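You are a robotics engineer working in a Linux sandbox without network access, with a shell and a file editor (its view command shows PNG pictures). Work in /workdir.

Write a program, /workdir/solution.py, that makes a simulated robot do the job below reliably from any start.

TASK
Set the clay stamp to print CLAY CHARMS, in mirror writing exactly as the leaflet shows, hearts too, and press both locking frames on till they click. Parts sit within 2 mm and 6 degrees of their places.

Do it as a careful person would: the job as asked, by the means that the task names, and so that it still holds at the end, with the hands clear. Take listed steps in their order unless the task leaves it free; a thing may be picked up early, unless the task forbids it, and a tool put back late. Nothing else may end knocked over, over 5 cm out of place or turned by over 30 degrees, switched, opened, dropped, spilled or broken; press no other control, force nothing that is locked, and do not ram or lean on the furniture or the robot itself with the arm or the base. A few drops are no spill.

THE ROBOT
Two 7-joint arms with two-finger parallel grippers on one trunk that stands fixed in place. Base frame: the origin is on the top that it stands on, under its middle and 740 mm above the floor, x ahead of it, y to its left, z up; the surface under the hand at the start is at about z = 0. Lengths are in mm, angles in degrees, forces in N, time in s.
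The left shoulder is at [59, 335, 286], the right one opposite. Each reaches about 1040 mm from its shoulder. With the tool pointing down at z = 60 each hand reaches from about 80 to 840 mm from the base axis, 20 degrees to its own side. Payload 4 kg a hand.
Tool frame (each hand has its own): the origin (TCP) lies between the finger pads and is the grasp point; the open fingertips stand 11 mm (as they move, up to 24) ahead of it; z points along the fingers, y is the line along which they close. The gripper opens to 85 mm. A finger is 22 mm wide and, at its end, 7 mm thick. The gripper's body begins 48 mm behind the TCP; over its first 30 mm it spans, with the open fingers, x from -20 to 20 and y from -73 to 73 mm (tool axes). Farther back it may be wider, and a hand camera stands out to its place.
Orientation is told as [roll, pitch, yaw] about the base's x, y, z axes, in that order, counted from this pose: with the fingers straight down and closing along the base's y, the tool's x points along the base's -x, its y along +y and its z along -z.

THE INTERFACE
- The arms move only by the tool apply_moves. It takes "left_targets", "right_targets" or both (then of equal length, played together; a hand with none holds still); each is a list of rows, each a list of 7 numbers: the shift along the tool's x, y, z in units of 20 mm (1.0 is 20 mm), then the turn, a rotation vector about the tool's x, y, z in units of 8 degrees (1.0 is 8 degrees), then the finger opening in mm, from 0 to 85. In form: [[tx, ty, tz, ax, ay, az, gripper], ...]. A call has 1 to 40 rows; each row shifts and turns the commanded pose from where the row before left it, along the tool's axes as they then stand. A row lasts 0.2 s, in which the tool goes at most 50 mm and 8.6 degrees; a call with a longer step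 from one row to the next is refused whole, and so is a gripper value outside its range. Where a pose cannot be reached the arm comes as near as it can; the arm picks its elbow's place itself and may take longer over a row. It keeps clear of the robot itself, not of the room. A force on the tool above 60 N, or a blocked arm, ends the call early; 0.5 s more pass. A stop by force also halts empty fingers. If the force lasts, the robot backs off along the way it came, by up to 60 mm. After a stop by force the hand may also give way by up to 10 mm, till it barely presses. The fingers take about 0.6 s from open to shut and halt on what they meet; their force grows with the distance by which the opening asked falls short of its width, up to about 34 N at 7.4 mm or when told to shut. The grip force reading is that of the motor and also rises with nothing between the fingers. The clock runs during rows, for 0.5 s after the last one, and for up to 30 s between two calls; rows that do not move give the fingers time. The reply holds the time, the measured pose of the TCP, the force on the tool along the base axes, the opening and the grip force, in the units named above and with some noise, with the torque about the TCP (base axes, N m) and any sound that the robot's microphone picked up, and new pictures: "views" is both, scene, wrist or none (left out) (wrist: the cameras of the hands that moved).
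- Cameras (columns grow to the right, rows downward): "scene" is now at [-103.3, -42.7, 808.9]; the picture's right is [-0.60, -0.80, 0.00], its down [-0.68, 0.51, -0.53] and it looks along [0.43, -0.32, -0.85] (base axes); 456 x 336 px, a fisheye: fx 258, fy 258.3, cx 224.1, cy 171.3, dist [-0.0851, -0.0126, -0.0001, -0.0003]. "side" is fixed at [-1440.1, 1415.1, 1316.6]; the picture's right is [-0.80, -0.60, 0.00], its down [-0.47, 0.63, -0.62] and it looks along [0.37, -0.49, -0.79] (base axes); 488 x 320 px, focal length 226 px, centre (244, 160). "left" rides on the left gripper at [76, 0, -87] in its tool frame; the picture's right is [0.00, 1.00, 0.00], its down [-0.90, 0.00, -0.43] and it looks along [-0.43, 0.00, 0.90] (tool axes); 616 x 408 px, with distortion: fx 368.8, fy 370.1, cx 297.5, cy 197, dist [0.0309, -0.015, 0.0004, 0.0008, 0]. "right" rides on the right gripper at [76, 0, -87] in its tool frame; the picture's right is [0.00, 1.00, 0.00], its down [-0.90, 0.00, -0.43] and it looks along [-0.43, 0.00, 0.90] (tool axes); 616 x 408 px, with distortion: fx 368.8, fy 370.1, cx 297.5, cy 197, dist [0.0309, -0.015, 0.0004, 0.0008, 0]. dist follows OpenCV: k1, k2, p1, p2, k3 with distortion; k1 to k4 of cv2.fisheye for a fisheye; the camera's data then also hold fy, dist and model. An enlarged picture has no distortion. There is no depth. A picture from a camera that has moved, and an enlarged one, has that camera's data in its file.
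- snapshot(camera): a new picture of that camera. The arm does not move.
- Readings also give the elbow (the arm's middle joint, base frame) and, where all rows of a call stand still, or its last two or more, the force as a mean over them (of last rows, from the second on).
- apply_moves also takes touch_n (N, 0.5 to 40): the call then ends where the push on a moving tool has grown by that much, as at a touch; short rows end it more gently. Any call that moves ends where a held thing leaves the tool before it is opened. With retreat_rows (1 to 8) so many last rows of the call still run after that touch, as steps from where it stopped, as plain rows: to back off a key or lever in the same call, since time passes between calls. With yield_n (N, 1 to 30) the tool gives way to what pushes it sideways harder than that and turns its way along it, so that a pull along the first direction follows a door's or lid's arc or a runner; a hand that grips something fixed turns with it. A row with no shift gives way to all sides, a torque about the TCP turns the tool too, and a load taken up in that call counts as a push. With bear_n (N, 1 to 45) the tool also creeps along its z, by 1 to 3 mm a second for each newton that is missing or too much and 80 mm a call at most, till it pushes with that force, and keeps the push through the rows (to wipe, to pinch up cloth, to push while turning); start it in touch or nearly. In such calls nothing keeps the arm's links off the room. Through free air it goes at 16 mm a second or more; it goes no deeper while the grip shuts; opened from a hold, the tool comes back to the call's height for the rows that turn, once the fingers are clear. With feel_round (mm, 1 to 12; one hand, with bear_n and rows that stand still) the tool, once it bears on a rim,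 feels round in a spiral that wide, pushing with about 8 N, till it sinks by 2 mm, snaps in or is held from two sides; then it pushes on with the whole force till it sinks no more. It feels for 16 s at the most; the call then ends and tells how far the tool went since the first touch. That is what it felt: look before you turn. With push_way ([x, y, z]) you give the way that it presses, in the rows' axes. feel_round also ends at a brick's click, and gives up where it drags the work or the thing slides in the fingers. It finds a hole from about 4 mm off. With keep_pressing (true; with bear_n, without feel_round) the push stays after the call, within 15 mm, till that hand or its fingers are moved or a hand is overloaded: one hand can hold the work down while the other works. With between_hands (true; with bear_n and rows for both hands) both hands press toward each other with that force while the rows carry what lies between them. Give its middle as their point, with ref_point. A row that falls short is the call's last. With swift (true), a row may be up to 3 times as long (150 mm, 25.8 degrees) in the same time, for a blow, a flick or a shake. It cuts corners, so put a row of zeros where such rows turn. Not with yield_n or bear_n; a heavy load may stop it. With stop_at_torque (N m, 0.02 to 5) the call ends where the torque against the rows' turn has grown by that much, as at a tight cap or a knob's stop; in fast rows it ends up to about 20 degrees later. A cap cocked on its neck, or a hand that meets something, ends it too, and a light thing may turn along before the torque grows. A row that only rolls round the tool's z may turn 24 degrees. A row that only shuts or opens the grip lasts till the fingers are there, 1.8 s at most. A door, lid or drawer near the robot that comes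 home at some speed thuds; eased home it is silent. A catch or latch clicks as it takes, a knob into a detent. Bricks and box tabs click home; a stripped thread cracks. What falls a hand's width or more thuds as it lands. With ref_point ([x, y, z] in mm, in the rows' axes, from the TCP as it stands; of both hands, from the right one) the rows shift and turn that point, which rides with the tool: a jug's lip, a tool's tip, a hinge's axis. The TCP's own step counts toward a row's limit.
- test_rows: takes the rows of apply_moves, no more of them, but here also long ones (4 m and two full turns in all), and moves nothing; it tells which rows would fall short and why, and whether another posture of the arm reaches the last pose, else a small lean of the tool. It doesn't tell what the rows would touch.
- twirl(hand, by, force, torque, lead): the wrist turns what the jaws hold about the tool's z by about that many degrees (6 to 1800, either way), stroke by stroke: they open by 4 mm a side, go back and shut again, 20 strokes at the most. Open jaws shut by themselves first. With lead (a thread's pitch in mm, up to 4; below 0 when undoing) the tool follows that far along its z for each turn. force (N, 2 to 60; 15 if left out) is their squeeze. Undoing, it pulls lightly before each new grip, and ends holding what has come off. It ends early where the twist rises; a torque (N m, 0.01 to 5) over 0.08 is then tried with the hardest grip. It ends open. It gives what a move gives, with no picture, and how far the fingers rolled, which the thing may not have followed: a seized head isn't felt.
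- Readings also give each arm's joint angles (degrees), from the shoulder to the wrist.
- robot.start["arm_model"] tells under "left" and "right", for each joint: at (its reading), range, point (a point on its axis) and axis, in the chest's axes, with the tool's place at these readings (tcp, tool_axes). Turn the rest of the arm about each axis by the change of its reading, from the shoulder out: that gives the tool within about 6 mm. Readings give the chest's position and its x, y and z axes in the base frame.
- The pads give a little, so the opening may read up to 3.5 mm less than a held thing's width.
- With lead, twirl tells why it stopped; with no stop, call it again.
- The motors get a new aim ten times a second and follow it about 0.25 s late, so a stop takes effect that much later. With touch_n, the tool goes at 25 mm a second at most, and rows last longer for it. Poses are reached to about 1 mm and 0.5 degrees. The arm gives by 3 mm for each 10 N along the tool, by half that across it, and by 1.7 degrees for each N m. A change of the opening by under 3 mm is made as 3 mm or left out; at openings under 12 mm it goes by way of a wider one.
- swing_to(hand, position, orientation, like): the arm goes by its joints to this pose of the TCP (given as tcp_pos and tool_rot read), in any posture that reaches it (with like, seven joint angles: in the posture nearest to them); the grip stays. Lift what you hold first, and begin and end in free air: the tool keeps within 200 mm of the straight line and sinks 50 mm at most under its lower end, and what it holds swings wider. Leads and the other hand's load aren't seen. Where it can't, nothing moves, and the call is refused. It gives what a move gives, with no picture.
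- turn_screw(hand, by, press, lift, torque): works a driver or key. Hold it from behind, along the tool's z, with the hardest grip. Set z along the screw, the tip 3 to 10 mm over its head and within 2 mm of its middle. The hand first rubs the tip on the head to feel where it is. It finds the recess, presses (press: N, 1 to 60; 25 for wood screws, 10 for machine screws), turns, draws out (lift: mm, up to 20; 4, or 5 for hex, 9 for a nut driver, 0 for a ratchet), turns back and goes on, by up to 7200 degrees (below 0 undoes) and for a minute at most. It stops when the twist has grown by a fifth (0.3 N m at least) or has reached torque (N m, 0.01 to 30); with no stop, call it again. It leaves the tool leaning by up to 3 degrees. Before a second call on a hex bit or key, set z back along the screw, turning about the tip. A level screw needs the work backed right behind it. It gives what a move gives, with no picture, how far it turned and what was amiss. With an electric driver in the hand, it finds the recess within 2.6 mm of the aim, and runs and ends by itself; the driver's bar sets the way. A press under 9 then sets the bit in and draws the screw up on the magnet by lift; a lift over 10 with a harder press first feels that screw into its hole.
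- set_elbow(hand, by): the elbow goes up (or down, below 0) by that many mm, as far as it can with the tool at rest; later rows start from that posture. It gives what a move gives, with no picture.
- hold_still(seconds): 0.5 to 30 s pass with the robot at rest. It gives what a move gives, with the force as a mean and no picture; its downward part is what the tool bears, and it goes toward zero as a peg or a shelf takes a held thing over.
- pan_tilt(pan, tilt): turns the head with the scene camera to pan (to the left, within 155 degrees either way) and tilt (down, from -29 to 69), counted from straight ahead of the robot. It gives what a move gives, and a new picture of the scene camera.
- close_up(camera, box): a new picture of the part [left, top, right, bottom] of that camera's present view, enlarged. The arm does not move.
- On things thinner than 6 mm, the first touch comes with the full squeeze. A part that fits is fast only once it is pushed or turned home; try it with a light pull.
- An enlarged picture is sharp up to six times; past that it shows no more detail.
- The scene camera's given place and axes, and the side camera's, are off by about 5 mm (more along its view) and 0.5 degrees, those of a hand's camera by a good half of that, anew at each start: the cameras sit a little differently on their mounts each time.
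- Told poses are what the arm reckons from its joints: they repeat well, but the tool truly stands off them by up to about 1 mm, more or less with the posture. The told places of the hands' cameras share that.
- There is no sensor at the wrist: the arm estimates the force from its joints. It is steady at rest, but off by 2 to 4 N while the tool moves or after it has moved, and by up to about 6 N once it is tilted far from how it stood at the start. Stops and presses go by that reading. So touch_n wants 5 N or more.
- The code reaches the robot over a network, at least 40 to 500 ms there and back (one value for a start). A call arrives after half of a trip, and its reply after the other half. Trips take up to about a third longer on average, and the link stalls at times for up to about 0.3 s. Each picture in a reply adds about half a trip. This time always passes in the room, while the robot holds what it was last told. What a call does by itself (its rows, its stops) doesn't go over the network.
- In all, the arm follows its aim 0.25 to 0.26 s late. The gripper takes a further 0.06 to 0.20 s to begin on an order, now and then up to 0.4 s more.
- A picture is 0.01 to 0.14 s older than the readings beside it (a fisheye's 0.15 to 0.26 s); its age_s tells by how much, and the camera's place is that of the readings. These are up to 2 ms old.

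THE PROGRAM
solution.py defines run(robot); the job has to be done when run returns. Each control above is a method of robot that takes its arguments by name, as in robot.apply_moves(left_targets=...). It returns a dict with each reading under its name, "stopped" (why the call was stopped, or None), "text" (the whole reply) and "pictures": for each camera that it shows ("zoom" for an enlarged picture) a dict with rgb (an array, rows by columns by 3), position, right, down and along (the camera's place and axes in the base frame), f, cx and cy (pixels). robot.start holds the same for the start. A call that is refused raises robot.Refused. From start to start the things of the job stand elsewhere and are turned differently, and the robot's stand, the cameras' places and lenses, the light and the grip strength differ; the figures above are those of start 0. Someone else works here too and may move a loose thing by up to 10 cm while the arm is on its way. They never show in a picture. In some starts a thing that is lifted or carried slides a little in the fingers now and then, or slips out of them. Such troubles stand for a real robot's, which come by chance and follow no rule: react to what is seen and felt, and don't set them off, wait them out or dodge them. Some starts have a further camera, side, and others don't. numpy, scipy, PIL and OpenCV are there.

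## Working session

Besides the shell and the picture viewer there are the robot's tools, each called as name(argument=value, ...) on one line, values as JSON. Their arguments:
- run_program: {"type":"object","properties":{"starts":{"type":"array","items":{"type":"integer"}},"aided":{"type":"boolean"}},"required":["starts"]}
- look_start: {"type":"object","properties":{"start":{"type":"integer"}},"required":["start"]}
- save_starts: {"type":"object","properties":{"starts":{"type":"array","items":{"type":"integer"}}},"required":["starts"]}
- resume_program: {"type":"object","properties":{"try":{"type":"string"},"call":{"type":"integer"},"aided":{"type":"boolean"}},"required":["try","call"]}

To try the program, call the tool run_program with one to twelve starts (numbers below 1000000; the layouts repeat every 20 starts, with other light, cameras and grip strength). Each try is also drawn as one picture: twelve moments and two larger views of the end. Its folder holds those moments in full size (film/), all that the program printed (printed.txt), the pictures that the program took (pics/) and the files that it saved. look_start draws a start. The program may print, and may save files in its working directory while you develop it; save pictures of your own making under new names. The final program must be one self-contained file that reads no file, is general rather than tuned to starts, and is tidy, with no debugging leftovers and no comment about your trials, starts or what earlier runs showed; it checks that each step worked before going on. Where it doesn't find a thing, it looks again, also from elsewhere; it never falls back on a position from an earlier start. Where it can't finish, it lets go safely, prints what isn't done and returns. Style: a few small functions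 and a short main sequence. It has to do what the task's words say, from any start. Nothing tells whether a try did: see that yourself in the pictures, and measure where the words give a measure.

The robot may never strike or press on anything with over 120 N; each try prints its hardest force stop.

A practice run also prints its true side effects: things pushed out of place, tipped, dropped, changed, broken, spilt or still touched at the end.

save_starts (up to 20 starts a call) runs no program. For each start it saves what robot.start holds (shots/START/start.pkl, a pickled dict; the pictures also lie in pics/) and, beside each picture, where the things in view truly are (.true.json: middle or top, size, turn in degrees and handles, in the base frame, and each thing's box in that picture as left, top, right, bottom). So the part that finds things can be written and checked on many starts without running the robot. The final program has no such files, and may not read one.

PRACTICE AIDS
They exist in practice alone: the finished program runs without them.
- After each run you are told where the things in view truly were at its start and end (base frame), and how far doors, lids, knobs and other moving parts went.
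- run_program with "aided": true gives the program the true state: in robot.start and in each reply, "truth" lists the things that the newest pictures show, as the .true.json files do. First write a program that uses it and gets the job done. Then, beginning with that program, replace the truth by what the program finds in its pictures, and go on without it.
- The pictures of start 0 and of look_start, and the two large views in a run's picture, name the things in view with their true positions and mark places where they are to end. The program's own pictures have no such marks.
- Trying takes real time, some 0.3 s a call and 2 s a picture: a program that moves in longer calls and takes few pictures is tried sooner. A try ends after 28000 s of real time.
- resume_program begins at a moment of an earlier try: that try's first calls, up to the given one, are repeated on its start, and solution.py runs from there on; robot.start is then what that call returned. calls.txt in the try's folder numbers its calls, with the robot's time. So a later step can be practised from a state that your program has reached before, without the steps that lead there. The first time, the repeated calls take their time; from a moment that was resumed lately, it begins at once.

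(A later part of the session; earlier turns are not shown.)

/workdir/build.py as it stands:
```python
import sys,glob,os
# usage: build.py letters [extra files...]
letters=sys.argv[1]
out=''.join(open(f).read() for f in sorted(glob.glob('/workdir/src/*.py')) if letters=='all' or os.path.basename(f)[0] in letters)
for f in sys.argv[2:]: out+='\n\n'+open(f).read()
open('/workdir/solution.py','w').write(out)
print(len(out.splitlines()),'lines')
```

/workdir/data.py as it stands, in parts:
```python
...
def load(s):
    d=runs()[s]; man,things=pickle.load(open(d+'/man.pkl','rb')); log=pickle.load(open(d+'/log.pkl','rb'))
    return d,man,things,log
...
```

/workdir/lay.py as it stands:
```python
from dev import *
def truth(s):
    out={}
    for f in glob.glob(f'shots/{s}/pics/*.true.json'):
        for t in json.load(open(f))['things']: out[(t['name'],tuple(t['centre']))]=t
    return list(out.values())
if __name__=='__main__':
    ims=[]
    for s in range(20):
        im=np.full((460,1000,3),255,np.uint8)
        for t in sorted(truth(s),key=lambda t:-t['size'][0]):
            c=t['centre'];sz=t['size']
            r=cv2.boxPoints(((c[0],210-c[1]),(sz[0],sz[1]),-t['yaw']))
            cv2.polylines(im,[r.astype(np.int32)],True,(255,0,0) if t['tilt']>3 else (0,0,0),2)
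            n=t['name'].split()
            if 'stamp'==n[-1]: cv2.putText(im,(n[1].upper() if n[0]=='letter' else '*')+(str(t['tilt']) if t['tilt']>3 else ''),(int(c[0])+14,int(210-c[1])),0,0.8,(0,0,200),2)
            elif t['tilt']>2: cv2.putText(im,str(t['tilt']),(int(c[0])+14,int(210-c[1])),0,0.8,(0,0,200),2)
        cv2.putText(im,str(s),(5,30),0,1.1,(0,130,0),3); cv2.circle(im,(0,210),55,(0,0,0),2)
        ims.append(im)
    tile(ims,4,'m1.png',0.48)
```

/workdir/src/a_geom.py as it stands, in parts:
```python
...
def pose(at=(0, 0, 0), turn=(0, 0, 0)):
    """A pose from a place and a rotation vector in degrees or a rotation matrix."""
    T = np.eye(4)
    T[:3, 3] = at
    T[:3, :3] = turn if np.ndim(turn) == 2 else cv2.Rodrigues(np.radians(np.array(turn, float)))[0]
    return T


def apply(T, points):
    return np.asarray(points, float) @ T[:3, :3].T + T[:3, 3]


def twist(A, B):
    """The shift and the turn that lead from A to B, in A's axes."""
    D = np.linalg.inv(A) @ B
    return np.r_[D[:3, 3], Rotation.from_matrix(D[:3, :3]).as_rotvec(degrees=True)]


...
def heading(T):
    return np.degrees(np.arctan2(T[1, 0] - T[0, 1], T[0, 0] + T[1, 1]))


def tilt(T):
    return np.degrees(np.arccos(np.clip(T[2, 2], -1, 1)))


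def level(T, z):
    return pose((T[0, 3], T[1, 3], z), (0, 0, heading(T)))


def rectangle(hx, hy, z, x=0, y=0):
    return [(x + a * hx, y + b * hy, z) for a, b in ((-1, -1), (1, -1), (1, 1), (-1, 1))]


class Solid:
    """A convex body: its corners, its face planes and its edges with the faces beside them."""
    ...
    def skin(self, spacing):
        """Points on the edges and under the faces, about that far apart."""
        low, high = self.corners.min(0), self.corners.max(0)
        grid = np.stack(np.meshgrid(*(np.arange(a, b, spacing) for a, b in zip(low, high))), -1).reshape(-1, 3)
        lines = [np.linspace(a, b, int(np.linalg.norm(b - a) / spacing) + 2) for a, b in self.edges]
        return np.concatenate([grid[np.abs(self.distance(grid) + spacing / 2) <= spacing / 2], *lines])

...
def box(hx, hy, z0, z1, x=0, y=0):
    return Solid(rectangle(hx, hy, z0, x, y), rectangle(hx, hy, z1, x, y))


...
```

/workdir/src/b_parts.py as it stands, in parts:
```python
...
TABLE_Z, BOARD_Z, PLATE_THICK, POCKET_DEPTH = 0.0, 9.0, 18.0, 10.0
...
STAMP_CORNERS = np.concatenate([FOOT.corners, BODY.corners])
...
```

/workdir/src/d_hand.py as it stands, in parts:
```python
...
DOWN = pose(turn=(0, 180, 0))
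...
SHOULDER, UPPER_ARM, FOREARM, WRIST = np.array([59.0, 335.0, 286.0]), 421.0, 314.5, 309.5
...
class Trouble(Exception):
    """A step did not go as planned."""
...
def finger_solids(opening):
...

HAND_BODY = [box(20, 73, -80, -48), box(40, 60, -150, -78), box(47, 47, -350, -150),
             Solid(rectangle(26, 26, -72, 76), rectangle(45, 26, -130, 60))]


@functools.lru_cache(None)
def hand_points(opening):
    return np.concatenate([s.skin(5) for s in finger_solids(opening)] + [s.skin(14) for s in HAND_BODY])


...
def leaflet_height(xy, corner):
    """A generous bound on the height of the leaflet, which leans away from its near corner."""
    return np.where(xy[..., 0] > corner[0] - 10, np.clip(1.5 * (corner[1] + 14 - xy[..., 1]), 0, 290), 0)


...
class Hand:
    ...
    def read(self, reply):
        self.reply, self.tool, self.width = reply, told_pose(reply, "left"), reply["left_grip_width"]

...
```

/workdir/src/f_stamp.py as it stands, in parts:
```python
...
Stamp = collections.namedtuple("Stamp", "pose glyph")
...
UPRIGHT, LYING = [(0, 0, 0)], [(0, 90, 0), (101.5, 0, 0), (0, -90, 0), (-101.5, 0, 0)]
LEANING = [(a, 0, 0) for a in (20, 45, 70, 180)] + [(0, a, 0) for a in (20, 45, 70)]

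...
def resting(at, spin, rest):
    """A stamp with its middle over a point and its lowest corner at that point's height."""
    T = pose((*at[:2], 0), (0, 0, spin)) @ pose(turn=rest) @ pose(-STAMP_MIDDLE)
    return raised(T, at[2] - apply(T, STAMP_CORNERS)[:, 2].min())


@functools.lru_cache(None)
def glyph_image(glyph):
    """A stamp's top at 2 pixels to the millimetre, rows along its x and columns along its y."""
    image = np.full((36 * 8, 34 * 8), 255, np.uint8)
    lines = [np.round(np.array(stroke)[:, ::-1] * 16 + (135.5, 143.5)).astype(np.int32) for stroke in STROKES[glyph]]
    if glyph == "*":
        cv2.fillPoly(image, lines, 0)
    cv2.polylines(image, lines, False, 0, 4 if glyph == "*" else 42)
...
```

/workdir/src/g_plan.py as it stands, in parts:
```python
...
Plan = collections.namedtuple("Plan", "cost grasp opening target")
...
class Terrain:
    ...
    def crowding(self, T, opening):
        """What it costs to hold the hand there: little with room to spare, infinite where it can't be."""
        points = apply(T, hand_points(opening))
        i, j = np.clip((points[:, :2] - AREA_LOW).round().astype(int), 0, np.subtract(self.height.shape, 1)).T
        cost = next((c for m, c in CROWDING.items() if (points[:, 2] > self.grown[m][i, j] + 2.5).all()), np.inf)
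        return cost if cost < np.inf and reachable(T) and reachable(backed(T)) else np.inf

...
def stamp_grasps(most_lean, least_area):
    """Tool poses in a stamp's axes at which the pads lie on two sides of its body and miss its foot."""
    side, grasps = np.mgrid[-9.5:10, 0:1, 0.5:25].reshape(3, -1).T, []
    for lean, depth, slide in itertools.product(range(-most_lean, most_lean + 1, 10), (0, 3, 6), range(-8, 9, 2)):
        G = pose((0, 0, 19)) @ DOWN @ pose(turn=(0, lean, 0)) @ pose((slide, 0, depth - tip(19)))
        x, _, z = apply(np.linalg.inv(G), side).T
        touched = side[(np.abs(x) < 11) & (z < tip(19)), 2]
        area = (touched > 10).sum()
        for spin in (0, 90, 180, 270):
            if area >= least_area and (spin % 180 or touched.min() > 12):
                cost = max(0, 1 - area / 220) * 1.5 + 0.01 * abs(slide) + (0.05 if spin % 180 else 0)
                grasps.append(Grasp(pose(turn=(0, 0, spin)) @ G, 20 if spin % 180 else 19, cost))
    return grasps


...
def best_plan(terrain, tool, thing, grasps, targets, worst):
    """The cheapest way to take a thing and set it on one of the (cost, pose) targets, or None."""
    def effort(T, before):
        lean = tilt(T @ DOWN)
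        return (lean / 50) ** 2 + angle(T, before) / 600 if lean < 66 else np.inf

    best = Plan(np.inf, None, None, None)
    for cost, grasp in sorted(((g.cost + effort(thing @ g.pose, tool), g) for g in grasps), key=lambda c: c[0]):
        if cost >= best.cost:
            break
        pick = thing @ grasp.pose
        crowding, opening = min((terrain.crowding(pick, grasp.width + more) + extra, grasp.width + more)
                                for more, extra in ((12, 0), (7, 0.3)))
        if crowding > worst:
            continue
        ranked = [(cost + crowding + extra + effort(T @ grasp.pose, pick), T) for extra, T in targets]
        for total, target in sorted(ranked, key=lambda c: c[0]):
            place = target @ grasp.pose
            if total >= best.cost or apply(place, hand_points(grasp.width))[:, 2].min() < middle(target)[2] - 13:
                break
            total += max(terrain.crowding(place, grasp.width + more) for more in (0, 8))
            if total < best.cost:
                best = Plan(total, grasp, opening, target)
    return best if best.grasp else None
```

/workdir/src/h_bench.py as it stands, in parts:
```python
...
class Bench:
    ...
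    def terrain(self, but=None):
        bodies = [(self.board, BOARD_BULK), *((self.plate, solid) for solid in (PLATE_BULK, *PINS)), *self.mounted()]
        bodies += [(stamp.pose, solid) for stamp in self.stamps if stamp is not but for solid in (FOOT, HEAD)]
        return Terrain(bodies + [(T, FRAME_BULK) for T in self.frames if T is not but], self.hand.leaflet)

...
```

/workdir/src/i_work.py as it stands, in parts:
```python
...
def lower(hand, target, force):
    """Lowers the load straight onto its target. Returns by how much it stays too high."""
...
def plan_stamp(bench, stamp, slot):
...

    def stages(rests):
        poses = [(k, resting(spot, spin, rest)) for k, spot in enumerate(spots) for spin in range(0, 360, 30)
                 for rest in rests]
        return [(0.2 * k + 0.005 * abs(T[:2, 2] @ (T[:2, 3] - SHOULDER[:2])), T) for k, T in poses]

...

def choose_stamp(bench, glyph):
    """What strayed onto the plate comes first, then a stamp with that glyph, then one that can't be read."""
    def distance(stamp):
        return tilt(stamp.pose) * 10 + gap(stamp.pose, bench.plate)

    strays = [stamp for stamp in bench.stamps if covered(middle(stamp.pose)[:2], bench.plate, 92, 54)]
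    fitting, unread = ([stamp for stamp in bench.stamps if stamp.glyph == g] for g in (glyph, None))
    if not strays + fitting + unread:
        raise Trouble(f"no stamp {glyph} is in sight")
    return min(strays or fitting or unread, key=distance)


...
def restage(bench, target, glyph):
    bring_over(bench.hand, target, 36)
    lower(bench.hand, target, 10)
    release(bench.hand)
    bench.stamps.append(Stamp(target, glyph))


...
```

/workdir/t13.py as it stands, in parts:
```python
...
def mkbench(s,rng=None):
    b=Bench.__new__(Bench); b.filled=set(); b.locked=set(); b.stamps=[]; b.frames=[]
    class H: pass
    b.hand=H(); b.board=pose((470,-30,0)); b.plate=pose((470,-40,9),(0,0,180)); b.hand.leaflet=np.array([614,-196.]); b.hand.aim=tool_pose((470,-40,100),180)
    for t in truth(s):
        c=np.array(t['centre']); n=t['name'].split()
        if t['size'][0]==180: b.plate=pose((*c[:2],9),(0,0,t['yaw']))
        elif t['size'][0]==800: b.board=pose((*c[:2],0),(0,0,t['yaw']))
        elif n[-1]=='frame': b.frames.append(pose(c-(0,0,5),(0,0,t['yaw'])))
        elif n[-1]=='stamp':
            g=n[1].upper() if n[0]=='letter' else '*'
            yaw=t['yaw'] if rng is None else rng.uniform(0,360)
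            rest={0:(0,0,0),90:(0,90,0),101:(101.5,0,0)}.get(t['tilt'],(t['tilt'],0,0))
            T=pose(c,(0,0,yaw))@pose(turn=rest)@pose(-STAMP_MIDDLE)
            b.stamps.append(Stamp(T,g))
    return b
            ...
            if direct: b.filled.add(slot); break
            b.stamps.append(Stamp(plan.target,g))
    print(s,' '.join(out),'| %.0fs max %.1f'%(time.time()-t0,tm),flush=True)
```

View /workdir/m1.png

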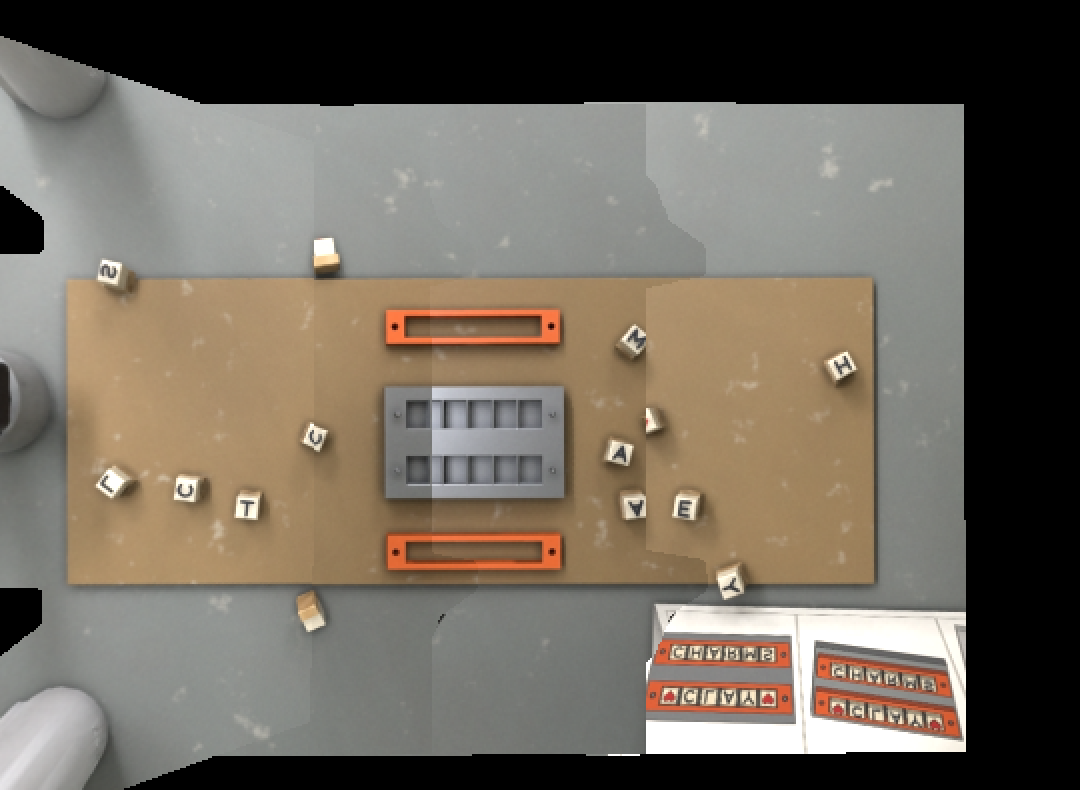

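```bash
cd /workdir && python - <<'E'
p='src/d_hand.py'; s=open(p).read()
s=s.replace('''HAND_BODY = [box(20, 73, -80, -48), box(40, 60, -150, -78), box(47, 47, -350, -150),
             Solid(rectangle(26, 26, -72, 76), rectangle(45, 26, -130, 60))]


@functools.lru_cache(None)
def hand_points(opening):
    return np.concatenate([s.skin(5) for s in finger_solids(opening)] + [s.skin(14) for s in HAND_BODY])
''','''@functools.lru_cache(None)
def hand_points(opening):
    """Points on the fingers, their linkage, the gripper's body, the wrist and the camera."""
    body = [box(20, 58 + 0.18 * opening, -80, -48), box(40, 60, -150, -78), box(47, 47, -350, -150),
            Solid(rectangle(26, 26, -72, 76), rectangle(45, 26, -130, 60))]
    return np.concatenate([s.skin(5) for s in finger_solids(opening)] + [s.skin(14) for s in body])
''')
s=s.replace("corner[1] + 14","corner[1] + 8")
open(p,'w').write(s)

p='src/g_plan.py'; s=open(p).read()
s=s.replace("10), (0, 3, 6), range","10), (-3, 0, 3, 6), range")
old=s[s.index("        for total, target in sorted(ranked"):]
new='''        for total, target in sorted(ranked, key=lambda c: c[0]):
            if total >= best.cost:
                break
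            crowding = terrain.crowding(target @ grasp.pose, grasp.width)
            if crowding <= worst:
                crowding = max(crowding, terrain.crowding(target @ grasp.pose, grasp.width + 8))
            if crowding <= worst and total + crowding < best.cost:
                best = Plan(total + crowding, grasp, opening, target)
    return best if best.grasp else None
'''
s=s.replace(old,new)
s=s.replace('''        points = apply(T, hand_points(opening))
        i, j''','''        points = apply(T, hand_points(opening))
        if points[:, 2].min() < TABLE_Z + 2.5:
            return np.inf
        i, j''')
open(p,'w').write(s)

p='src/i_work.py'; s=open(p).read()
old=s[s.index("    def stages(rests)"):s.index("def choose_stamp")]
new='''    def stages(rests, cost=0):
        poses = [(k, resting(spot, spin, rest)) for k, spot in enumerate(spots) for spin in range(0, 360, 30)
                 for rest in rests]
        return [(cost + 0.2 * k + 0.005 * abs(T[:2, 2] @ (T[:2, 3] - SHOULDER[:2])), T) for k, T in poses]

    fallen = tilt(stamp.pose) > 25
    options = [(pockets, stamp_grasps(20, 170)),
               (stages(UPRIGHT) + stages(TIPPED, 0.4) * fallen, stamp_grasps(100, 80)),
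               (stages(LYING) * fallen, stamp_grasps(100, 80))]
    for worst, (targets, grasps) in itertools.product((1.3, 3), options):
        plan = best_plan(terrain, tool, stamp.pose, grasps, targets, worst) if targets else None
        if plan:
            return plan, targets is pockets
    raise Trouble("a stamp can't be reached")


'''
s=s.replace(old,new)
s=s.replace("    bench.stamps.append(Stamp(target, glyph))","    bench.stamps.append(Stamp(settled(target), glyph))")
open(p,'w').write(s)

p='src/f_stamp.py'; s=open(p).read()
s=s.replace('''LEANING = [''','''TIPPED = [(18, 0, 0), (-18, 0, 0), (0, 15, 0), (0, -15, 0)]
LEANING = [''')
s=s.replace('''@functools.lru_cache(None)
def glyph_image''','''def settled(T):
    """Where a stamp that is let go ends up: one that is only tipped drops onto its foot."""
    return level(T, apply(T, STAMP_CORNERS)[:, 2].min()) if tilt(T) < 25 else T


@functools.lru_cache(None)
def glyph_image''')
open(p,'w').write(s)
p='t13.py'; s=open(p).read()
s=s.replace("[614,-196.]","[646,-204.]").replace("Stamp(plan.target,g)","Stamp(settled(plan.target),g)")
open(p,'w').write(s)
E
(python t13.py "range(0,10)" > o1.txt 2>&1 & python t13.py "range(10,20)" > o2.txt 2>&1; wait; cat o1.txt o2.txt)
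```

```text
Traceback (most recent call last):
  File "/workdir/t13.py", line 28, in <module>
    try: plan,direct=plan_stamp(b,st,slot)
                     ~~~~~~~~~~^^^^^^^^^^^
  File "/workdir/src/i_work.py", line 99, in plan_stamp
    (stages(UPRIGHT) + stages(TIPPED, 0.4) * fallen, stamp_grasps(100, 80)),
                       ~~~~~~~~~~~~~~~~~~~~^~~~~~~~
TypeError: can't multiply sequence by non-int of type 'numpy.bool'
Traceback (most recent call last):
  File "/workdir/t13.py", line 28, in <module>
    try: plan,direct=plan_stamp(b,st,slot)
                     ~~~~~~~~~~^^^^^^^^^^^
  File "/workdir/src/i_work.py", line 99, in plan_stamp
    (stages(UPRIGHT) + stages(TIPPED, 0.4) * fallen, stamp_grasps(100, 80)),
                       ~~~~~~~~~~~~~~~~~~~~^~~~~~~~
TypeError: can't multiply sequence by non-int of type 'numpy.bool'
```

```bash
cd /workdir && python - <<'E'
p='src/i_work.py'; s=open(p).read()
old=s[s.index("    fallen = tilt"):s.index("    for worst, (targets")]
new='''    fallen = tilt(stamp.pose) > 25
    options = [(pockets, stamp_grasps(20, 170)),
               (stages(UPRIGHT) + stages(TIPPED if fallen else [], 0.4), stamp_grasps(100, 80)),
               (stages(LYING if fallen else []), stamp_grasps(100, 80))]
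'''
s=s.replace(old,new)
open(p,'w').write(s)
E
(python t13.py "range(0,10)" > o1.txt 2>&1 & python t13.py "range(10,20)" > o2.txt 2>&1; wait; cat o1.txt o2.txt)
```

```text
0 *0.2 Y>0>1.2/29 Y0.3 A0.5 L0.2 C0.5 *0.4 S0.2 M0.3 R0.5 A1.1/10 H>0>1.4/39 H0.5 C>90>0.8/10 C>14>2.6/29 C0.4 | 4s max 0.5
1 *0.3 Y>0>0.5/19 Y0.3 A0.5 L>0>0.7/25 L0.5 C0.4 *0.2 S0.3 M0.4 R0.5 A? H0.9/10 C0.4 | 3s max 0.7
2 *0.3 Y>0>1.1/29 Y0.2 A0.3 L0.4 C0.4 *0.4 S0.3 M0.9 R0.5 A0.4 H>0>0.6/19 H0.3 C0.4 | 2s max 0.4
3 *0.1 Y>0>0.4/19 Y0.4 A0.6 L0.4 C0.4 *1.1/10 S0.1 M0.4 R0.5 A>0>0.2/10 A0.4 H>0>1.5/39 H0.5 C0.8 | 2s max 0.3
4 *0.1 Y>0>2.3/39 Y0.4 A0.5 L1.1/10 C0.6 *0.3 S0.1 M0.1 R0.4 A1.0/10 H>0>0.5/19 H0.5 C0.3 | 2s max 0.6
5 *0.2 Y>0>0.9/29 Y0.7 A0.4 L0.5 C0.4 *0.4 S0.1 M0.5 R0.3 A0.5 H>0>0.9/30 H0.3 C0.5 | 2s max 0.3
6 *0.3 Y>0>0.9/30 Y0.3 A0.5 L0.5 C0.5 *0.1 S0.1 M0.4 R0.5 A0.4 H0.8/10 C0.4 | 1s max 0.3
7 *0.3 Y1.2/10 A1.7/10 L0.2 C0.5 *0.3 S0.1 M1.0/10 R0.3 A0.2 H>0>0.6/19 H0.5 C1.3/31 | 2s max 0.2
8 *0.3 Y>0>0.9/30 Y0.5 A0.5 L0.5 C0.6 *0.5 S? M0.5 R0.4 A0.4 H>0>0.5/19 H0.5 C0.4 | 2s max 0.3
9 *0.1 Y>0>0.7/19 Y0.2 A0.5 L? C0.5 *1.1/10 S>0>0.3 S0.3 M0.3 R0.5 A0.4 H>0>0.6/19 H0.5 C0.4 | 2s max 0.2
10 *0.3 Y>0>1.0/29 Y0.4 A0.5 L0.4 C0.5 *0.3 S0.2 M0.2 R0.4 A0.4 H>0>0.2/10 H0.4 C0.4 | 3s max 0.4
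11 *0.3 Y>0>0.7/19 Y0.3 A0.5 L0.2 C0.3 *0.3 S0.0 M0.1 R0.5 A? H0.8/10 C0.2 | 2s max 0.4
12 *0.4/10 Y>0>1.2/29 Y0.3 A0.5 L0.4 C0.5 *0.4 S0.0 M0.2 R>14>2.5/20 R0.4 A0.2 H>0>0.6/19 H0.3 C0.1 | 2s max 0.3
13 *0.3 Y>0>0.7/19 Y0.4 A0.4 L0.2 C0.4 *0.4 S>18>2.4/41 S0.3 M0.3 R0.5 A1.2/10 H0.5 C1.0/10 | 3s max 1.1
14 *0.0 Y>0>1.6/39 Y0.6 A>0>0.2/10 A0.6 L0.2 C0.2 *>18>2.7/21 *0.5 S0.2 M0.2 R0.4 A>0>0.4/10 A0.4 H>0>0.9/30 H0.3 C0.5 | 4s max 1.1
15 *0.6/10 Y>0>0.7/20 Y0.4 A1.0 L0.4 C0.5 *0.4 S>18>2.4/41 S0.2 M0.3 R0.3 A0.2 H>0>0.4/19 H0.5 C0.1 | 4s max 1.2
16 *0.6/10 Y>0>1.7/40 Y0.6 A0.4 L0.5 C0.4 *0.5 S0.2 M0.5 R0.4 A0.3 H0.4 C0.5 | 2s max 0.6
17 *0.2 Y>0>1.2/29 Y0.3 A0.8 L0.3 C0.5 *>90>1.5 *>14>2.5/20 *0.5 S0.6/10 M0.6 R>101>0.4 R>18>2.2/31 R0.6 A0.1 H>0>0.9/30 H0.5 C0.4 | 4s max 0.9
18 *0.6/10 Y>0>3.8/59 Y0.4 A0.6 L0.3 C0.8 *0.3 S0.3 M0.3 R>14>2.8/30 R0.4 A>0>0.3/10 A0.5 H>0>0.6/20 H0.3 C0.2 | 3s max 0.5
19 *0.5/10 Y>0>0.4/20 Y0.4 A0.6 L>18>2.5/31 L0.5 C0.5 *? S0.1 M0.4 R0.3 A0.4 H>0>0.5/20 H0.5 C0.2 | 3s max 0.9
```

```bash
cd /workdir && cat > exp/rec.py <<'E'
import pickle, time, traceback
class Rec:
    def __init__(s, robot):
        s.r=robot; s.Refused=robot.Refused; s.start=robot.start; s.log=[('start',{},s.strip(robot.start))]; s.t=0; s.pics=0
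    def strip(s,o):
        o=dict(o); o['pictures']={k:{a:b for a,b in p.items() if a!='rgb'} for k,p in o.get('pictures',{}).items()}
        return o
    def __getattr__(s,name):
        def call(**k):
            try: o=getattr(s.r,name)(**k)
            except s.Refused as e:
                s.log.append((name,k,{'refused':str(e)})); say('REFUSED',name,e); raise
            s.log.append((name,k,s.strip(o))); s.t=o.get('t',s.t); s.pics+=name=='close_up'
            if o.get('stopped'): say('   stopped:',o['stopped'][:130],o.get('left_ft_force'))
            if 'short by' in o['text']: say('   short:',[l for l in o['text'].split('\n') if 'short by' in l][0][:200])
            for l in o['text'].split('\n'):
                if 'sound' in l.lower() or 'click' in l.lower() or 'thud' in l.lower() or 'hear' in l.lower(): say('   SOUND',l[:150])
            return o
        return call
    def save(s): pickle.dump(s.log,open('log.pkl','wb'))
def say(*a):
    with open('detail.txt','a') as f: print('#%d p%d %.0fs'%(len(REC.log)-1,REC.pics,REC.t),*a,file=f)
def brief(T): return '(%.1f %.1f %.1f h%.1f t%.1f)'%(*T[:3,3],heading(T),tilt(T))
def spy(name,after=None,before=None,owner=None):
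    f=getattr(owner,name) if owner else globals().get(name)
    if f is None: return
    def g(*a,**k):
        pre=before(*a,**k) if before else None
        try: r=f(*a,**k)
        except Trouble as e:
            if not hasattr(e,'said'): e.said=1; say('TROUBLE in',name,e)
            raise
        if after: say(name,after(r,pre,*a,**k))
        return r
    if owner: setattr(owner,name,g)
    else: globals()[name]=g
LASTFIT=[0]
_fit=fit
def fit(*a,**k):
    r=_fit(*a,**k); LASTFIT[0]=max(LASTFIT[0],r[1]); return r
def q():
    v=LASTFIT[0]; LASTFIT[0]=0; return 'q%.2f'%v
spy('survey',lambda r,p,b:'plate %s stamps %s frames %s leaflet %s'%(brief(b.plate),' '.join('%s(%.0f,%.0f)'%(s.glyph,*s.pose[:2,3]) for s in b.stamps),[brief(T) for T in b.frames],b.hand.leaflet))
spy('calibrate',lambda r,p,b:twist(np.eye(4),b.hand.mount).round(2).tolist())
spy('examine',lambda r,p,b,views,at:'%d %s %s'%(len(views),r and (r.glyph,brief(r.pose)),q()),lambda *a:q(),owner=Bench)
spy('plan_stamp',lambda r,p,b,st,slot:'%s %s direct=%s cost %.1f open %d lean %.0f -> %s'%(slot,st.glyph,r[1],r[0].cost,r[0].opening,tilt(st.pose@r[0].grasp.pose@DOWN),brief(r[0].target)))
spy('take',lambda r,p,h,*a:'width %.1f force %s'%(h.width,h.reply['left_ft_force']))
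spy('measure_load',lambda r,p,h,v:'%s %s'%(twist(np.linalg.inv(p),np.linalg.inv(h.load.grasp)).round(1),q()),lambda h,v:(q(),h.load.grasp)[1])
spy('refit_plate',lambda r,p,b,*a:'%s %s'%(twist(p,b.plate).round(1)[[0,1,2,5]],q()),lambda b,*a:(q(),b.plate)[1])
spy('lower',lambda r,p,h,*a:'high by %.1f force %s'%(r,h.reply['left_ft_force']))
spy('seated',lambda r,p,*a:'%s %s'%(r,q()),lambda *a:q())
for n in ('look_at_plate','set_stamp','insert','restage','let_go','lock_row'): spy(n)
_run=run
def run(robot):
    global REC
    np.set_printoptions(suppress=True,linewidth=200,precision=1)
    REC=Rec(robot); t0=time.time()
    try: _run(REC)
    finally:
        REC.save(); print('calls',len(REC.log),'pics',REC.pics,'sim %.0f'%REC.t,'real %.0f'%(time.time()-t0))
E
python build.py all exp/rec.py
```

```text
1248 lines
```

run_program(starts=[0,17,19])

```text
start 0: the program ran to its end; ended at 662 s after 336 calls; force stops 0; side effects: none; picture: runs/010_start0/film.png
truly, at the start (base frame, mm): steel stamp plate middle [470.0, -40.0, 22.0], turned -180.0 degrees; heart stamp middle [694.0, 41.0, 23.0], turned -82.0 degrees; letter c stamp middle [290.0, 147.0, 10.0], turned 149.0 degrees; letter l stamp middle [122.0, -9.0, 23.0], turned 156.0 degrees; letter a stamp middle [605.0, 52.0, 23.0], turned 2.0 degrees; letter y stamp middle [747.0, -132.0, 23.0], turned -66.0 degrees; heart stamp middle [365.0, 119.0, 23.0], turned -111.0 degrees; letter c stamp middle [201.0, -92.0, 23.0], turned 50.0 degrees; letter h stamp middle [839.0, 18.0, 23.0], turned -67.0 degrees; letter a stamp middle [646.0, -122.0, 23.0], turned -77.0 degrees; letter r stamp middle [168.0, 21.0, 23.0], turned 29.0 degrees; letter m stamp middle [683.0, -3.0, 23.0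], turned 125.0 degrees; letter s stamp middle [183.0, 65.0, 23.0], turned -50.0 degrees; locking frame middle [470.0, -145.0, 14.0], turned -180.0 degrees; locking frame middle [491.0, 60.0, 14.0], turned -10.0 degrees; stamp ware board middle [470.0, -30.0, 5.0], turned -180.0 degrees
truly, at the end (base frame, mm): steel stamp plate middle [470.0, -40.0, 22.0], turned -180.0 degrees; heart stamp middle [411.0, -66.0, 31.0], turned 180.0 degrees; letter c stamp middle [290.0, 147.0, 10.0], turned 149.0 degrees; letter l stamp middle [459.0, -66.0, 31.0], turned 180.0 degrees; letter a stamp middle [482.0, -66.0, 31.0], turned -180.0 degrees; letter y stamp middle [505.0, -66.0, 31.0], turned -180.0 degrees; heart stamp middle [529.0, -66.0, 31.0], turned -180.0 degrees; letter c stamp middle [435.0, -66.0, 31.0], turned -180.0 degrees; letter h stamp middle [839.0, 18.0, 23.0], turned -67.0 degrees; letter a stamp middle [646.0, -122.0, 23.0], turned -77.0 degrees; letter r stamp middle [168.0, 23.0, 23.0], turned 29.0 degrees; letter s stamp middle [529.0, -14.0, 31.0], turned 0.0 degrees; locking frame middle [470.0, -145.0, 14.0], turned -180.0 degrees; locking frame middle [491.0, 60.0, 14.0], turned -10.0 degrees; letter t stamp middle [250.0, -100.0, 23.0], turned -6.0 degrees; stamp ware board middle [470.0, -30.0, 5.0], turned -180.0 degrees
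Looking again: a stamp won't go into its pocket
Looking again: a stamp won't go into its pocket
Looking again: a stamp won't go into its pocket
Looking again: a stamp won't go into its pocket
calls 337 pics 116 sim 662 real 984

start 17: the program ran to its end; ended at 654 s after 403 calls; force stops 0; side effects: none; picture: runs/010_start17/film.png
truly, at the start (base frame, mm): steel stamp plate middle [470.0, -40.0, 22.0], turned 180.0 degrees; heart stamp middle [652.0, -21.0, 23.0], turned 113.0 degrees; letter c stamp middle [194.0, -83.0, 23.0], turned -97.0 degrees; letter l stamp middle [125.0, -77.0, 23.0], turned -128.0 degrees; letter a stamp middle [611.0, -50.0, 23.0], turned -15.0 degrees; letter y stamp middle [731.0, -171.0, 23.0], turned -71.0 degrees; heart stamp middle [324.0, 142.0, 10.0], turned -25.0 degrees; letter c stamp middle [314.0, -35.0, 23.0], turned -113.0 degrees; letter h stamp middle [834.0, 30.0, 23.0], turned -152.0 degrees; letter a stamp middle [625.0, -100.0, 23.0], turned -173.0 degrees; letter r stamp middle [309.0, -206.0, 11.0], turned 23.0 degrees; letter m stamp middle [626.0, 54.0, 23.0], turned -40.0 degrees; letter s stamp middle [125.0, 117.0, 23.0], turned -102.0 degrees; locking frame middle [470.0, -145.0, 14.0], turned -180.0 degrees; locking frame middle [470.0, 70.0, 14.0], turned -180.0 degrees; stamp ware board middle [470.0, -30.0, 5.0], turned 180.0 degrees
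truly, at the end (base frame, mm): steel stamp plate middle [470.0, -40.0, 22.0], turned -180.0 degrees; letter c stamp middle [411.0, -14.0, 31.0], turned 180.0 degrees; letter a stamp middle [482.0, -66.0, 31.0], turned -180.0 degrees; letter y stamp middle [505.0, -66.0, 31.0], turned -180.0 degrees; heart stamp middle [411.0, -66.0, 31.0], turned -180.0 degrees; letter c stamp middle [435.0, -66.0, 31.0], turned 180.0 degrees; letter h stamp middle [435.0, -14.0, 31.0], turned -180.0 degrees; letter a stamp middle [458.0, -14.0, 31.0], turned -179.0 degrees; letter m stamp middle [505.0, -14.0, 31.0], turned -180.0 degrees; locking frame middle [470.0, -145.0, 14.0], turned -180.0 degrees; locking frame middle [470.0, 70.0, 14.0], turned -180.0 degrees; stamp ware board middle [470.0, -30.0, 5.0], turned -180.0 degrees; letter t stamp middle [250.0, -100.0, 23.0], turned -6.0 degrees; letter e stamp middle [690.0, -100.0, 23.0], turned 171.0 degrees
Looking again: a stamp won't go into its pocket
Looking again: a stamp is not where it was
calls 404 pics 134 sim 654 real 964

start 19: the program ran to its end; ended at 446 s after 201 calls; force stops 0; side effects: none; picture: runs/010_start19/film.png
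truly, at the start (base frame, mm): steel stamp plate middle [471.0, -37.0, 22.0], turned -180.0 degrees; heart stamp middle [683.0, -45.0, 23.0], turned -147.0 degrees; letter c stamp middle [124.0, 47.0, 23.0], turned 160.0 degrees; letter l stamp middle [319.0, 152.0, 12.0], turned 11.0 degrees; letter a stamp middle [501.0, -119.0, 23.0], turned 165.0 degrees; letter y stamp middle [747.0, -57.0, 23.0], turned 97.0 degrees; letter c stamp middle [125.0, -54.0, 23.0], turned -43.0 degrees; letter h stamp middle [783.0, 40.0, 23.0], turned -126.0 degrees; letter a stamp middle [626.0, -15.0, 23.0], turned 105.0 degrees; letter r stamp middle [336.0, 35.0, 23.0], turned 169.0 degrees; letter m stamp middle [599.0, 28.0, 23.0], turned 7.0 degrees; letter s stamp middle [212.0, 61.0, 23.0], turned -151.0 degrees; locking frame middle [380.0, -170.0, 14.0], turned 18.0 degrees; locking frame middle [471.0, 73.0, 14.0], turned -180.0 degrees; stamp ware board middle [471.0, -27.0, 5.0], turned -180.0 degrees; letter t stamp middle [251.0, -97.0, 23.0], turned -6.0 degrees
truly, at the end (base frame, mm): steel stamp plate middle [471.0, -37.0, 22.0], turned -180.0 degrees; heart stamp middle [529.0, -63.0, 31.0], turned -180.0 degrees; letter c stamp middle [124.0, 47.0, 23.0], turned 160.0 degrees; letter l stamp middle [464.0, 176.0, 14.0], turned -30.0 degrees; letter y stamp middle [506.0, -63.0, 31.0], turned -180.0 degrees; letter c stamp middle [125.0, -54.0, 23.0], turned -43.0 degrees; letter a stamp middle [626.0, -15.0, 23.0], turned 105.0 degrees; letter m stamp middle [599.0, 28.0, 23.0], turned 7.0 degrees; letter s stamp middle [212.0, 61.0, 23.0], turned -151.0 degrees; locking frame middle [380.0, -170.0, 14.0], turned 18.0 degrees; locking frame middle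 [471.0, 73.0, 14.0], turned -180.0 degrees; stamp ware board middle [471.0, -27.0, 5.0], turned -180.0 degrees; letter t stamp middle [251.0, -97.0, 23.0], turned -6.0 degrees; letter e stamp middle [691.0, -97.0, 23.0], turned 171.0 degrees
Looking again: a stamp is not where it was
Looking again: a pose was out of reach
Looking again: a pose was out of reach
Looking again: a pose was out of reach
calls 202 pics 77 sim 446 real 626
```

```bash
cd /workdir && cut -c1-200 runs/010_start0/detail.txt | head -130
```

```text
#16 p7 37s calibrate [-3.46, -1.72, -2.12, 0.07, -0.07, 0.02]
#18 p8 50s examine 1 (None, '(284.1 135.5 10.0 h60.1 t89.9)') q0.90
#19 p9 50s examine 1 ('L', '(122.5 -7.5 9.0 h156.0 t0.0)') q0.82
#20 p10 50s examine 1 ('C', '(201.2 -90.7 9.0 h49.5 t0.0)') q0.85
#21 p11 50s examine 1 ('T', '(250.2 -98.9 9.0 h-6.2 t0.0)') q0.85
#22 p12 50s examine 1 ('S', '(183.7 66.2 9.0 h130.2 t0.0)') q0.85
#23 p13 50s examine 1 ('R', '(168.6 22.3 9.0 h29.0 t0.0)') q0.86
#24 p14 50s examine 1 None q0.33
#25 p15 50s examine 1 None q0.38
#27 p16 67s examine 1 ('*', '(366.2 120.7 9.0 h-111.5 t0.0)') q0.78
#29 p17 70s examine 1 ('A', '(646.5 -120.9 9.0 h-77.2 t0.0)') q0.85
#30 p18 70s examine 1 ('A', '(606.0 53.3 9.0 h1.7 t0.0)') q0.85
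#32 p19 75s examine 1 ('Y', '(747.5 -130.3 9.0 h-66.6 t0.0)') q0.86
#33 p20 75s examine 1 ('H', '(840.0 19.6 9.0 h113.0 t0.0)') q0.88
#34 p21 75s examine 1 ('E', '(690.5 -98.2 9.0 h170.8 t0.0)') q0.87
#35 p22 75s examine 1 ('*', '(694.9 43.0 9.0 h-82.0 t0.0)') q0.85
#36 p23 75s examine 1 ('M', '(683.7 -1.0 9.0 h125.1 t0.0)') q0.88
#36 p23 75s survey plate (470.2 -39.4 9.0 h179.8 t0.0) stamps None(284,136) L(122,-8) C(201,-91) T(250,-99) S(184,66) R(169,22) *(366,121) A(646,-121) A(606,53) Y(748,-130) H(840,20) E(691,-98) *(695,
#36 p23 75s plan_stamp (0, 0) * direct=True cost 0.2 open 31 lean 0 -> (528.9 -65.6 17.0 h179.8 t0.0)
#40 p25 86s examine 2 ('*', '(365.4 120.0 9.0 h-111.7 t0.0)') q0.86
#40 p25 86s plan_stamp (0, 0) * direct=True cost 0.1 open 31 lean 0 -> (528.9 -65.6 17.0 h179.8 t0.0)
#43 p25 92s take width 18.7 force [-0.8, 1.2, 0.6]
#45 p26 96s refit_plate [-0.6 -0.4  0.   0. ] q0.81
#47 p27 99s measure_load [ 0.   0.2  1.2  0.  -0.2  0. ] q0.84
#47 p27 99s refit_plate [ 0.   0.1 -0.1  0.1] q0.85
#49 p27 104s    stopped: stopped in row 11 (left hand): the force on the tool changed by as much as was asked; the commanded pose now lies on the row's lin [-0.4, 1.5, 0.3]
#49 p27 104s lower high by 9.5 force [-0.4, 1.5, 0.3]
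#51 p28 106s measure_load [ 0.1 -0.  -0.2  0.   0.2  0. ] q0.92
#51 p28 106s refit_plate [ 0.1 -0.2 -0.  -0. ] q0.82
#53 p28 110s lower high by 0.8 force [-0.7, 2.9, 3.0]
#57 p29 115s seated True q0.86
#57 p29 115s plan_stamp (0, 1) Y direct=False cost 1.2 open 31 lean 30 -> (325.0 -60.0 9.0 h-90.0 t0.0)
#61 p31 122s examine 2 ('Y', '(747.6 -131.5 9.0 h-66.6 t0.0)') q0.79
#61 p31 122s plan_stamp (0, 1) Y direct=False cost 1.1 open 31 lean 30 -> (325.0 -65.0 9.0 h-90.0 t0.0)
#64 p31 129s take width 19.3 force [0.6, 2.0, 1.3]
#66 p32 133s measure_load [-0.1  0.5  1.4  0.   0.6  0.1] q0.87
#68 p32 138s lower high by 1.1 force [-0.2, 2.7, 5.9]
#70 p32 142s plan_stamp (0, 1) Y direct=True cost 0.5 open 31 lean 0 -> (505.9 -65.1 16.9 h179.9 t0.0)
#74 p34 147s examine 2 ('Y', '(325.6 -65.4 9.0 h-89.7 t0.0)') q0.86
#74 p34 147s plan_stamp (0, 1) Y direct=True cost 0.4 open 31 lean 0 -> (505.9 -65.1 16.9 h179.9 t0.0)
#77 p34 153s take width 18.7 force [-0.2, 2.1, 1.3]
#79 p35 158s refit_plate [ 0.5  0.3  0.1 -0.3] q0.77
#81 p36 160s measure_load [0.8 0.7 1.2 0.  0.2 0. ] q0.98
#81 p36 160s refit_plate [-0.2  0.1 -0.   0.2] q0.91
#83 p36 165s    stopped: stopped in row 11 (left hand): the force on the tool changed by as much as was asked; the commanded pose now lies on the row's lin [-1.9, 2.4, 1.2]
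#83 p36 165s lower high by 9.0 force [-1.9, 2.4, 1.2]
#85 p37 167s measure_load [ 0.1 -0.   0.1  0.   0.   0. ] q0.98
#85 p37 167s refit_plate [-0.1 -0.1 -0.   0. ] q0.90
#87 p37 172s    stopped: stopped in row 11 (left hand): the force on the tool changed by as much as was asked; the commanded pose now lies on the row's lin [-0.2, 1.6, 1.2]
#87 p37 172s lower high by 9.4 force [-0.2, 1.6, 1.2]
#89 p38 173s measure_load [-0. -0. -0.  0. -0.  0.] q0.98
#89 p38 173s refit_plate [ 0.  -0.1  0.  -0. ] q0.90
#91 p38 178s    stopped: stopped in row 11 (left hand): the force on the tool changed by as much as was asked; the commanded pose now lies on the row's lin [0.1, 2.6, 0.1]
#91 p38 178s lower high by 9.3 force [0.1, 2.6, 0.1]
#91 p38 178s TROUBLE in insert a stamp won't go into its pocket
#105 p43 204s examine 1 None q0.43
#106 p44 204s examine 1 None q0.45
#108 p45 215s examine 1 ('Y', '(325.5 -63.0 9.0 h-89.8 t0.0)') q0.83
#110 p46 220s examine 1 None q0.39
#111 p47 220s examine 1 None q0.40
#112 p48 220s examine 1 None q0.47
#113 p49 220s examine 1 None q0.35
#114 p50 220s examine 1 None q0.43
#114 p50 220s survey plate (470.1 -38.4 9.0 h179.8 t0.0) stamps None(284,136) L(122,-8) C(201,-91) T(250,-99) S(184,66) R(169,22) A(646,-121) A(606,53) H(840,20) E(691,-98) *(695,43) M(684,-1) Y(325,-
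#114 p50 220s plan_stamp (0, 1) Y direct=True cost 0.4 open 31 lean 0 -> (505.3 -64.5 17.0 h179.8 t0.0)
#118 p52 237s examine 2 ('Y', '(325.5 -64.8 9.0 h-89.9 t0.0)') q0.81
#118 p52 237s plan_stamp (0, 1) Y direct=True cost 0.3 open 31 lean 0 -> (505.3 -64.5 17.0 h179.8 t0.0)
#121 p52 243s take width 18.7 force [0.3, 1.2, 1.2]
#123 p53 248s refit_plate [-0.2  0.8  0.1  0. ] q0.79
#125 p54 251s measure_load [ 0.3 -0.4  0.7  0.   0.   0. ] q0.94
#125 p54 251s refit_plate [-0.2 -0.  -0.1  0. ] q0.89
#127 p54 255s lower high by 0.6 force [-0.8, 0.6, 2.2]
#131 p55 260s seated True q0.82
#131 p55 260s plan_stamp (0, 2) A direct=True cost 0.4 open 31 lean 0 -> (482.1 -65.1 17.0 h179.9 t0.0)
#135 p57 266s examine 2 ('A', '(605.2 53.0 9.0 h1.7 t0.0)') q0.75
#135 p57 266s plan_stamp (0, 2) A direct=True cost 0.4 open 31 lean 0 -> (482.1 -65.1 17.0 h179.9 t0.0)
#138 p57 272s take width 18.7 force [-0.2, 0.1, 1.6]
#140 p58 279s refit_plate [-0.3  0.3 -0.  -0. ] q0.85
#142 p59 281s measure_load [ 0.2 -0.   0.1  0.   0.3 -0.1] q0.85
#142 p59 281s refit_plate [-0.2 -0.2 -0.1 -0. ] q0.84
#144 p59 286s lower high by -0.1 force [-2.1, 1.3, 4.8]
#148 p60 290s seated True q0.85
#148 p60 290s plan_stamp (0, 3) L direct=True cost 0.2 open 31 lean 0 -> (459.1 -65.2 16.9 h179.9 t0.0)
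#152 p62 297s examine 2 ('L', '(122.9 -8.6 9.0 h156.0 t0.0)') q0.82
#152 p62 297s plan_stamp (0, 3) L direct=True cost 0.2 open 31 lean 0 -> (459.1 -65.2 16.9 h179.9 t0.0)
#155 p62 303s take width 18.7 force [-0.4, 1.2, -0.4]
#157 p63 307s refit_plate [ 0.5 -0.1  0.1  0. ] q0.90
#159 p64 310s measure_load [ 0.3  0.3  0.3 -0.   0.2 -0. ] q0.96
#159 p64 310s refit_plate [-0.4  0.2 -0.  -0.1] q0.87
#161 p64 314s lower high by 0.3 force [-0.1, 2.4, 4.5]
#165 p65 319s seated True q0.88
#165 p65 319s plan_stamp (0, 4) C direct=True cost 0.4 open 31 lean 0 -> (435.5 -65.2 16.9 h179.8 t0.0)
#169 p67 325s examine 2 ('C', '(201.6 -91.1 9.0 h49.6 t0.0)') q0.85
#169 p67 325s plan_stamp (0, 4) C direct=True cost 0.3 open 31 lean 0 -> (435.5 -65.2 16.9 h179.8 t0.0)
#172 p67 332s take width 18.7 force [-0.2, 0.0, -0.2]
#174 p68 340s refit_plate [0.7 0.  0.1 0. ] q0.75
#176 p69 342s measure_load [-0.1  0.1  1.2  0.   0.2 -0. ] q0.94
#176 p69 342s refit_plate [-0.4  0.2 -0.1 -0.1] q0.92
#178 p69 347s lower high by 0.9 force [-1.5, 2.4, 3.0]
#182 p70 352s seated True q0.83
#182 p70 352s plan_stamp (0, 5) * direct=True cost 0.5 open 31 lean 0 -> (411.7 -65.3 16.9 h179.8 t0.0)
#187 p72 365s examine 2 ('*', '(694.2 42.7 9.0 h-81.9 t0.0)') q0.87
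#187 p72 365s plan_stamp (0, 5) * direct=True cost 0.4 open 31 lean 0 -> (411.7 -65.3 16.9 h179.8 t0.0)
#190 p72 372s take width 19.3 force [-0.4, 0.4, 0.7]
#192 p73 376s refit_plate [-0.2 -0.3 -0.   0.1] q0.92
#194 p74 379s measure_load [ 0.9  0.3  0.4  0.1  0.3 -0.2] q0.87
#194 p74 379s refit_plate [-0.   0.2  0.  -0.1] q0.87
#196 p74 384s    stopped: stopped in row 11 (left hand): the force on the tool changed by as much as was asked; the commanded pose now lies on the row's lin [-0.6, 1.7, 0.1]
#196 p74 384s lower high by 7.7 force [-0.6, 1.7, 0.1]
#198 p75 386s measure_load [-0.2 -0.1  0.7  0.  -0.2 -0. ] q0.89
#198 p75 386s refit_plate [ 0.   0.1 -0.   0. ] q0.88
#200 p75 390s lower high by 0.8 force [-0.1, 1.9, 3.2]
#204 p76 395s seated True q0.82
#204 p76 395s plan_stamp (1, 0) S direct=True cost 0.2 open 31 lean 0 -> (529.6 -13.8 16.9 h179.8 t0.0)
#208 p78 401s examine 2 ('S', '(183.5 65.4 9.0 h-49.8 t0.0)') q0.85
#208 p78 401s plan_stamp (1, 0) S direct=True cost 0.1 open 31 lean 0 -> (529.6 -13.8 16.9 h-0.2 t0.0)
#211 p78 408s take width 18.7 force [-1.0, 2.1, 1.1]
#213 p79 411s refit_plate [ 0.1 -0.3  0.   0.1] q0.91
#215 p80 414s measure_load [ 0.5 -0.4  0.9  0.   0.1  0. ] q0.92
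#215 p80 414s refit_plate [ 0. -0.  0. -0.] q0.75
#217 p80 418s lower high by 1.0 force [-1.8, 2.2, 3.3]
#221 p81 424s seated True q0.86
#221 p81 424s plan_stamp (1, 1) M direct=True cost 0.4 open 31 lean 0 -> (505.9 -13.4 16.9 h179.9 t0.0)
#225 p83 430s examine 2 ('M', '(683.8 -2.4 9.0 h125.2 t0.0)') q0.66
#225 p83 430s plan_stamp (1, 1) M direct=True cost 0.3 open 31 lean 0 -> (505.9 -13.4 16.9 h179.9 t0.0)
#228 p83 437s take width 18.7 force [-0.5, 1.4, 2.7]
#230 p84 441s refit_plate [ 0.   0.   0.1 -0. ] q0.89
#232 p85 443s measure_load [ 1.   0.3 -1.5  0.   0.7  0. ] q0.89
#232 p85 443s refit_plate [ 0.1 -0.2 -0.2 -0.1] q0.76
#234 p85 447s lower high by -1.6 force [-1.1, 1.9, 0.0]
```

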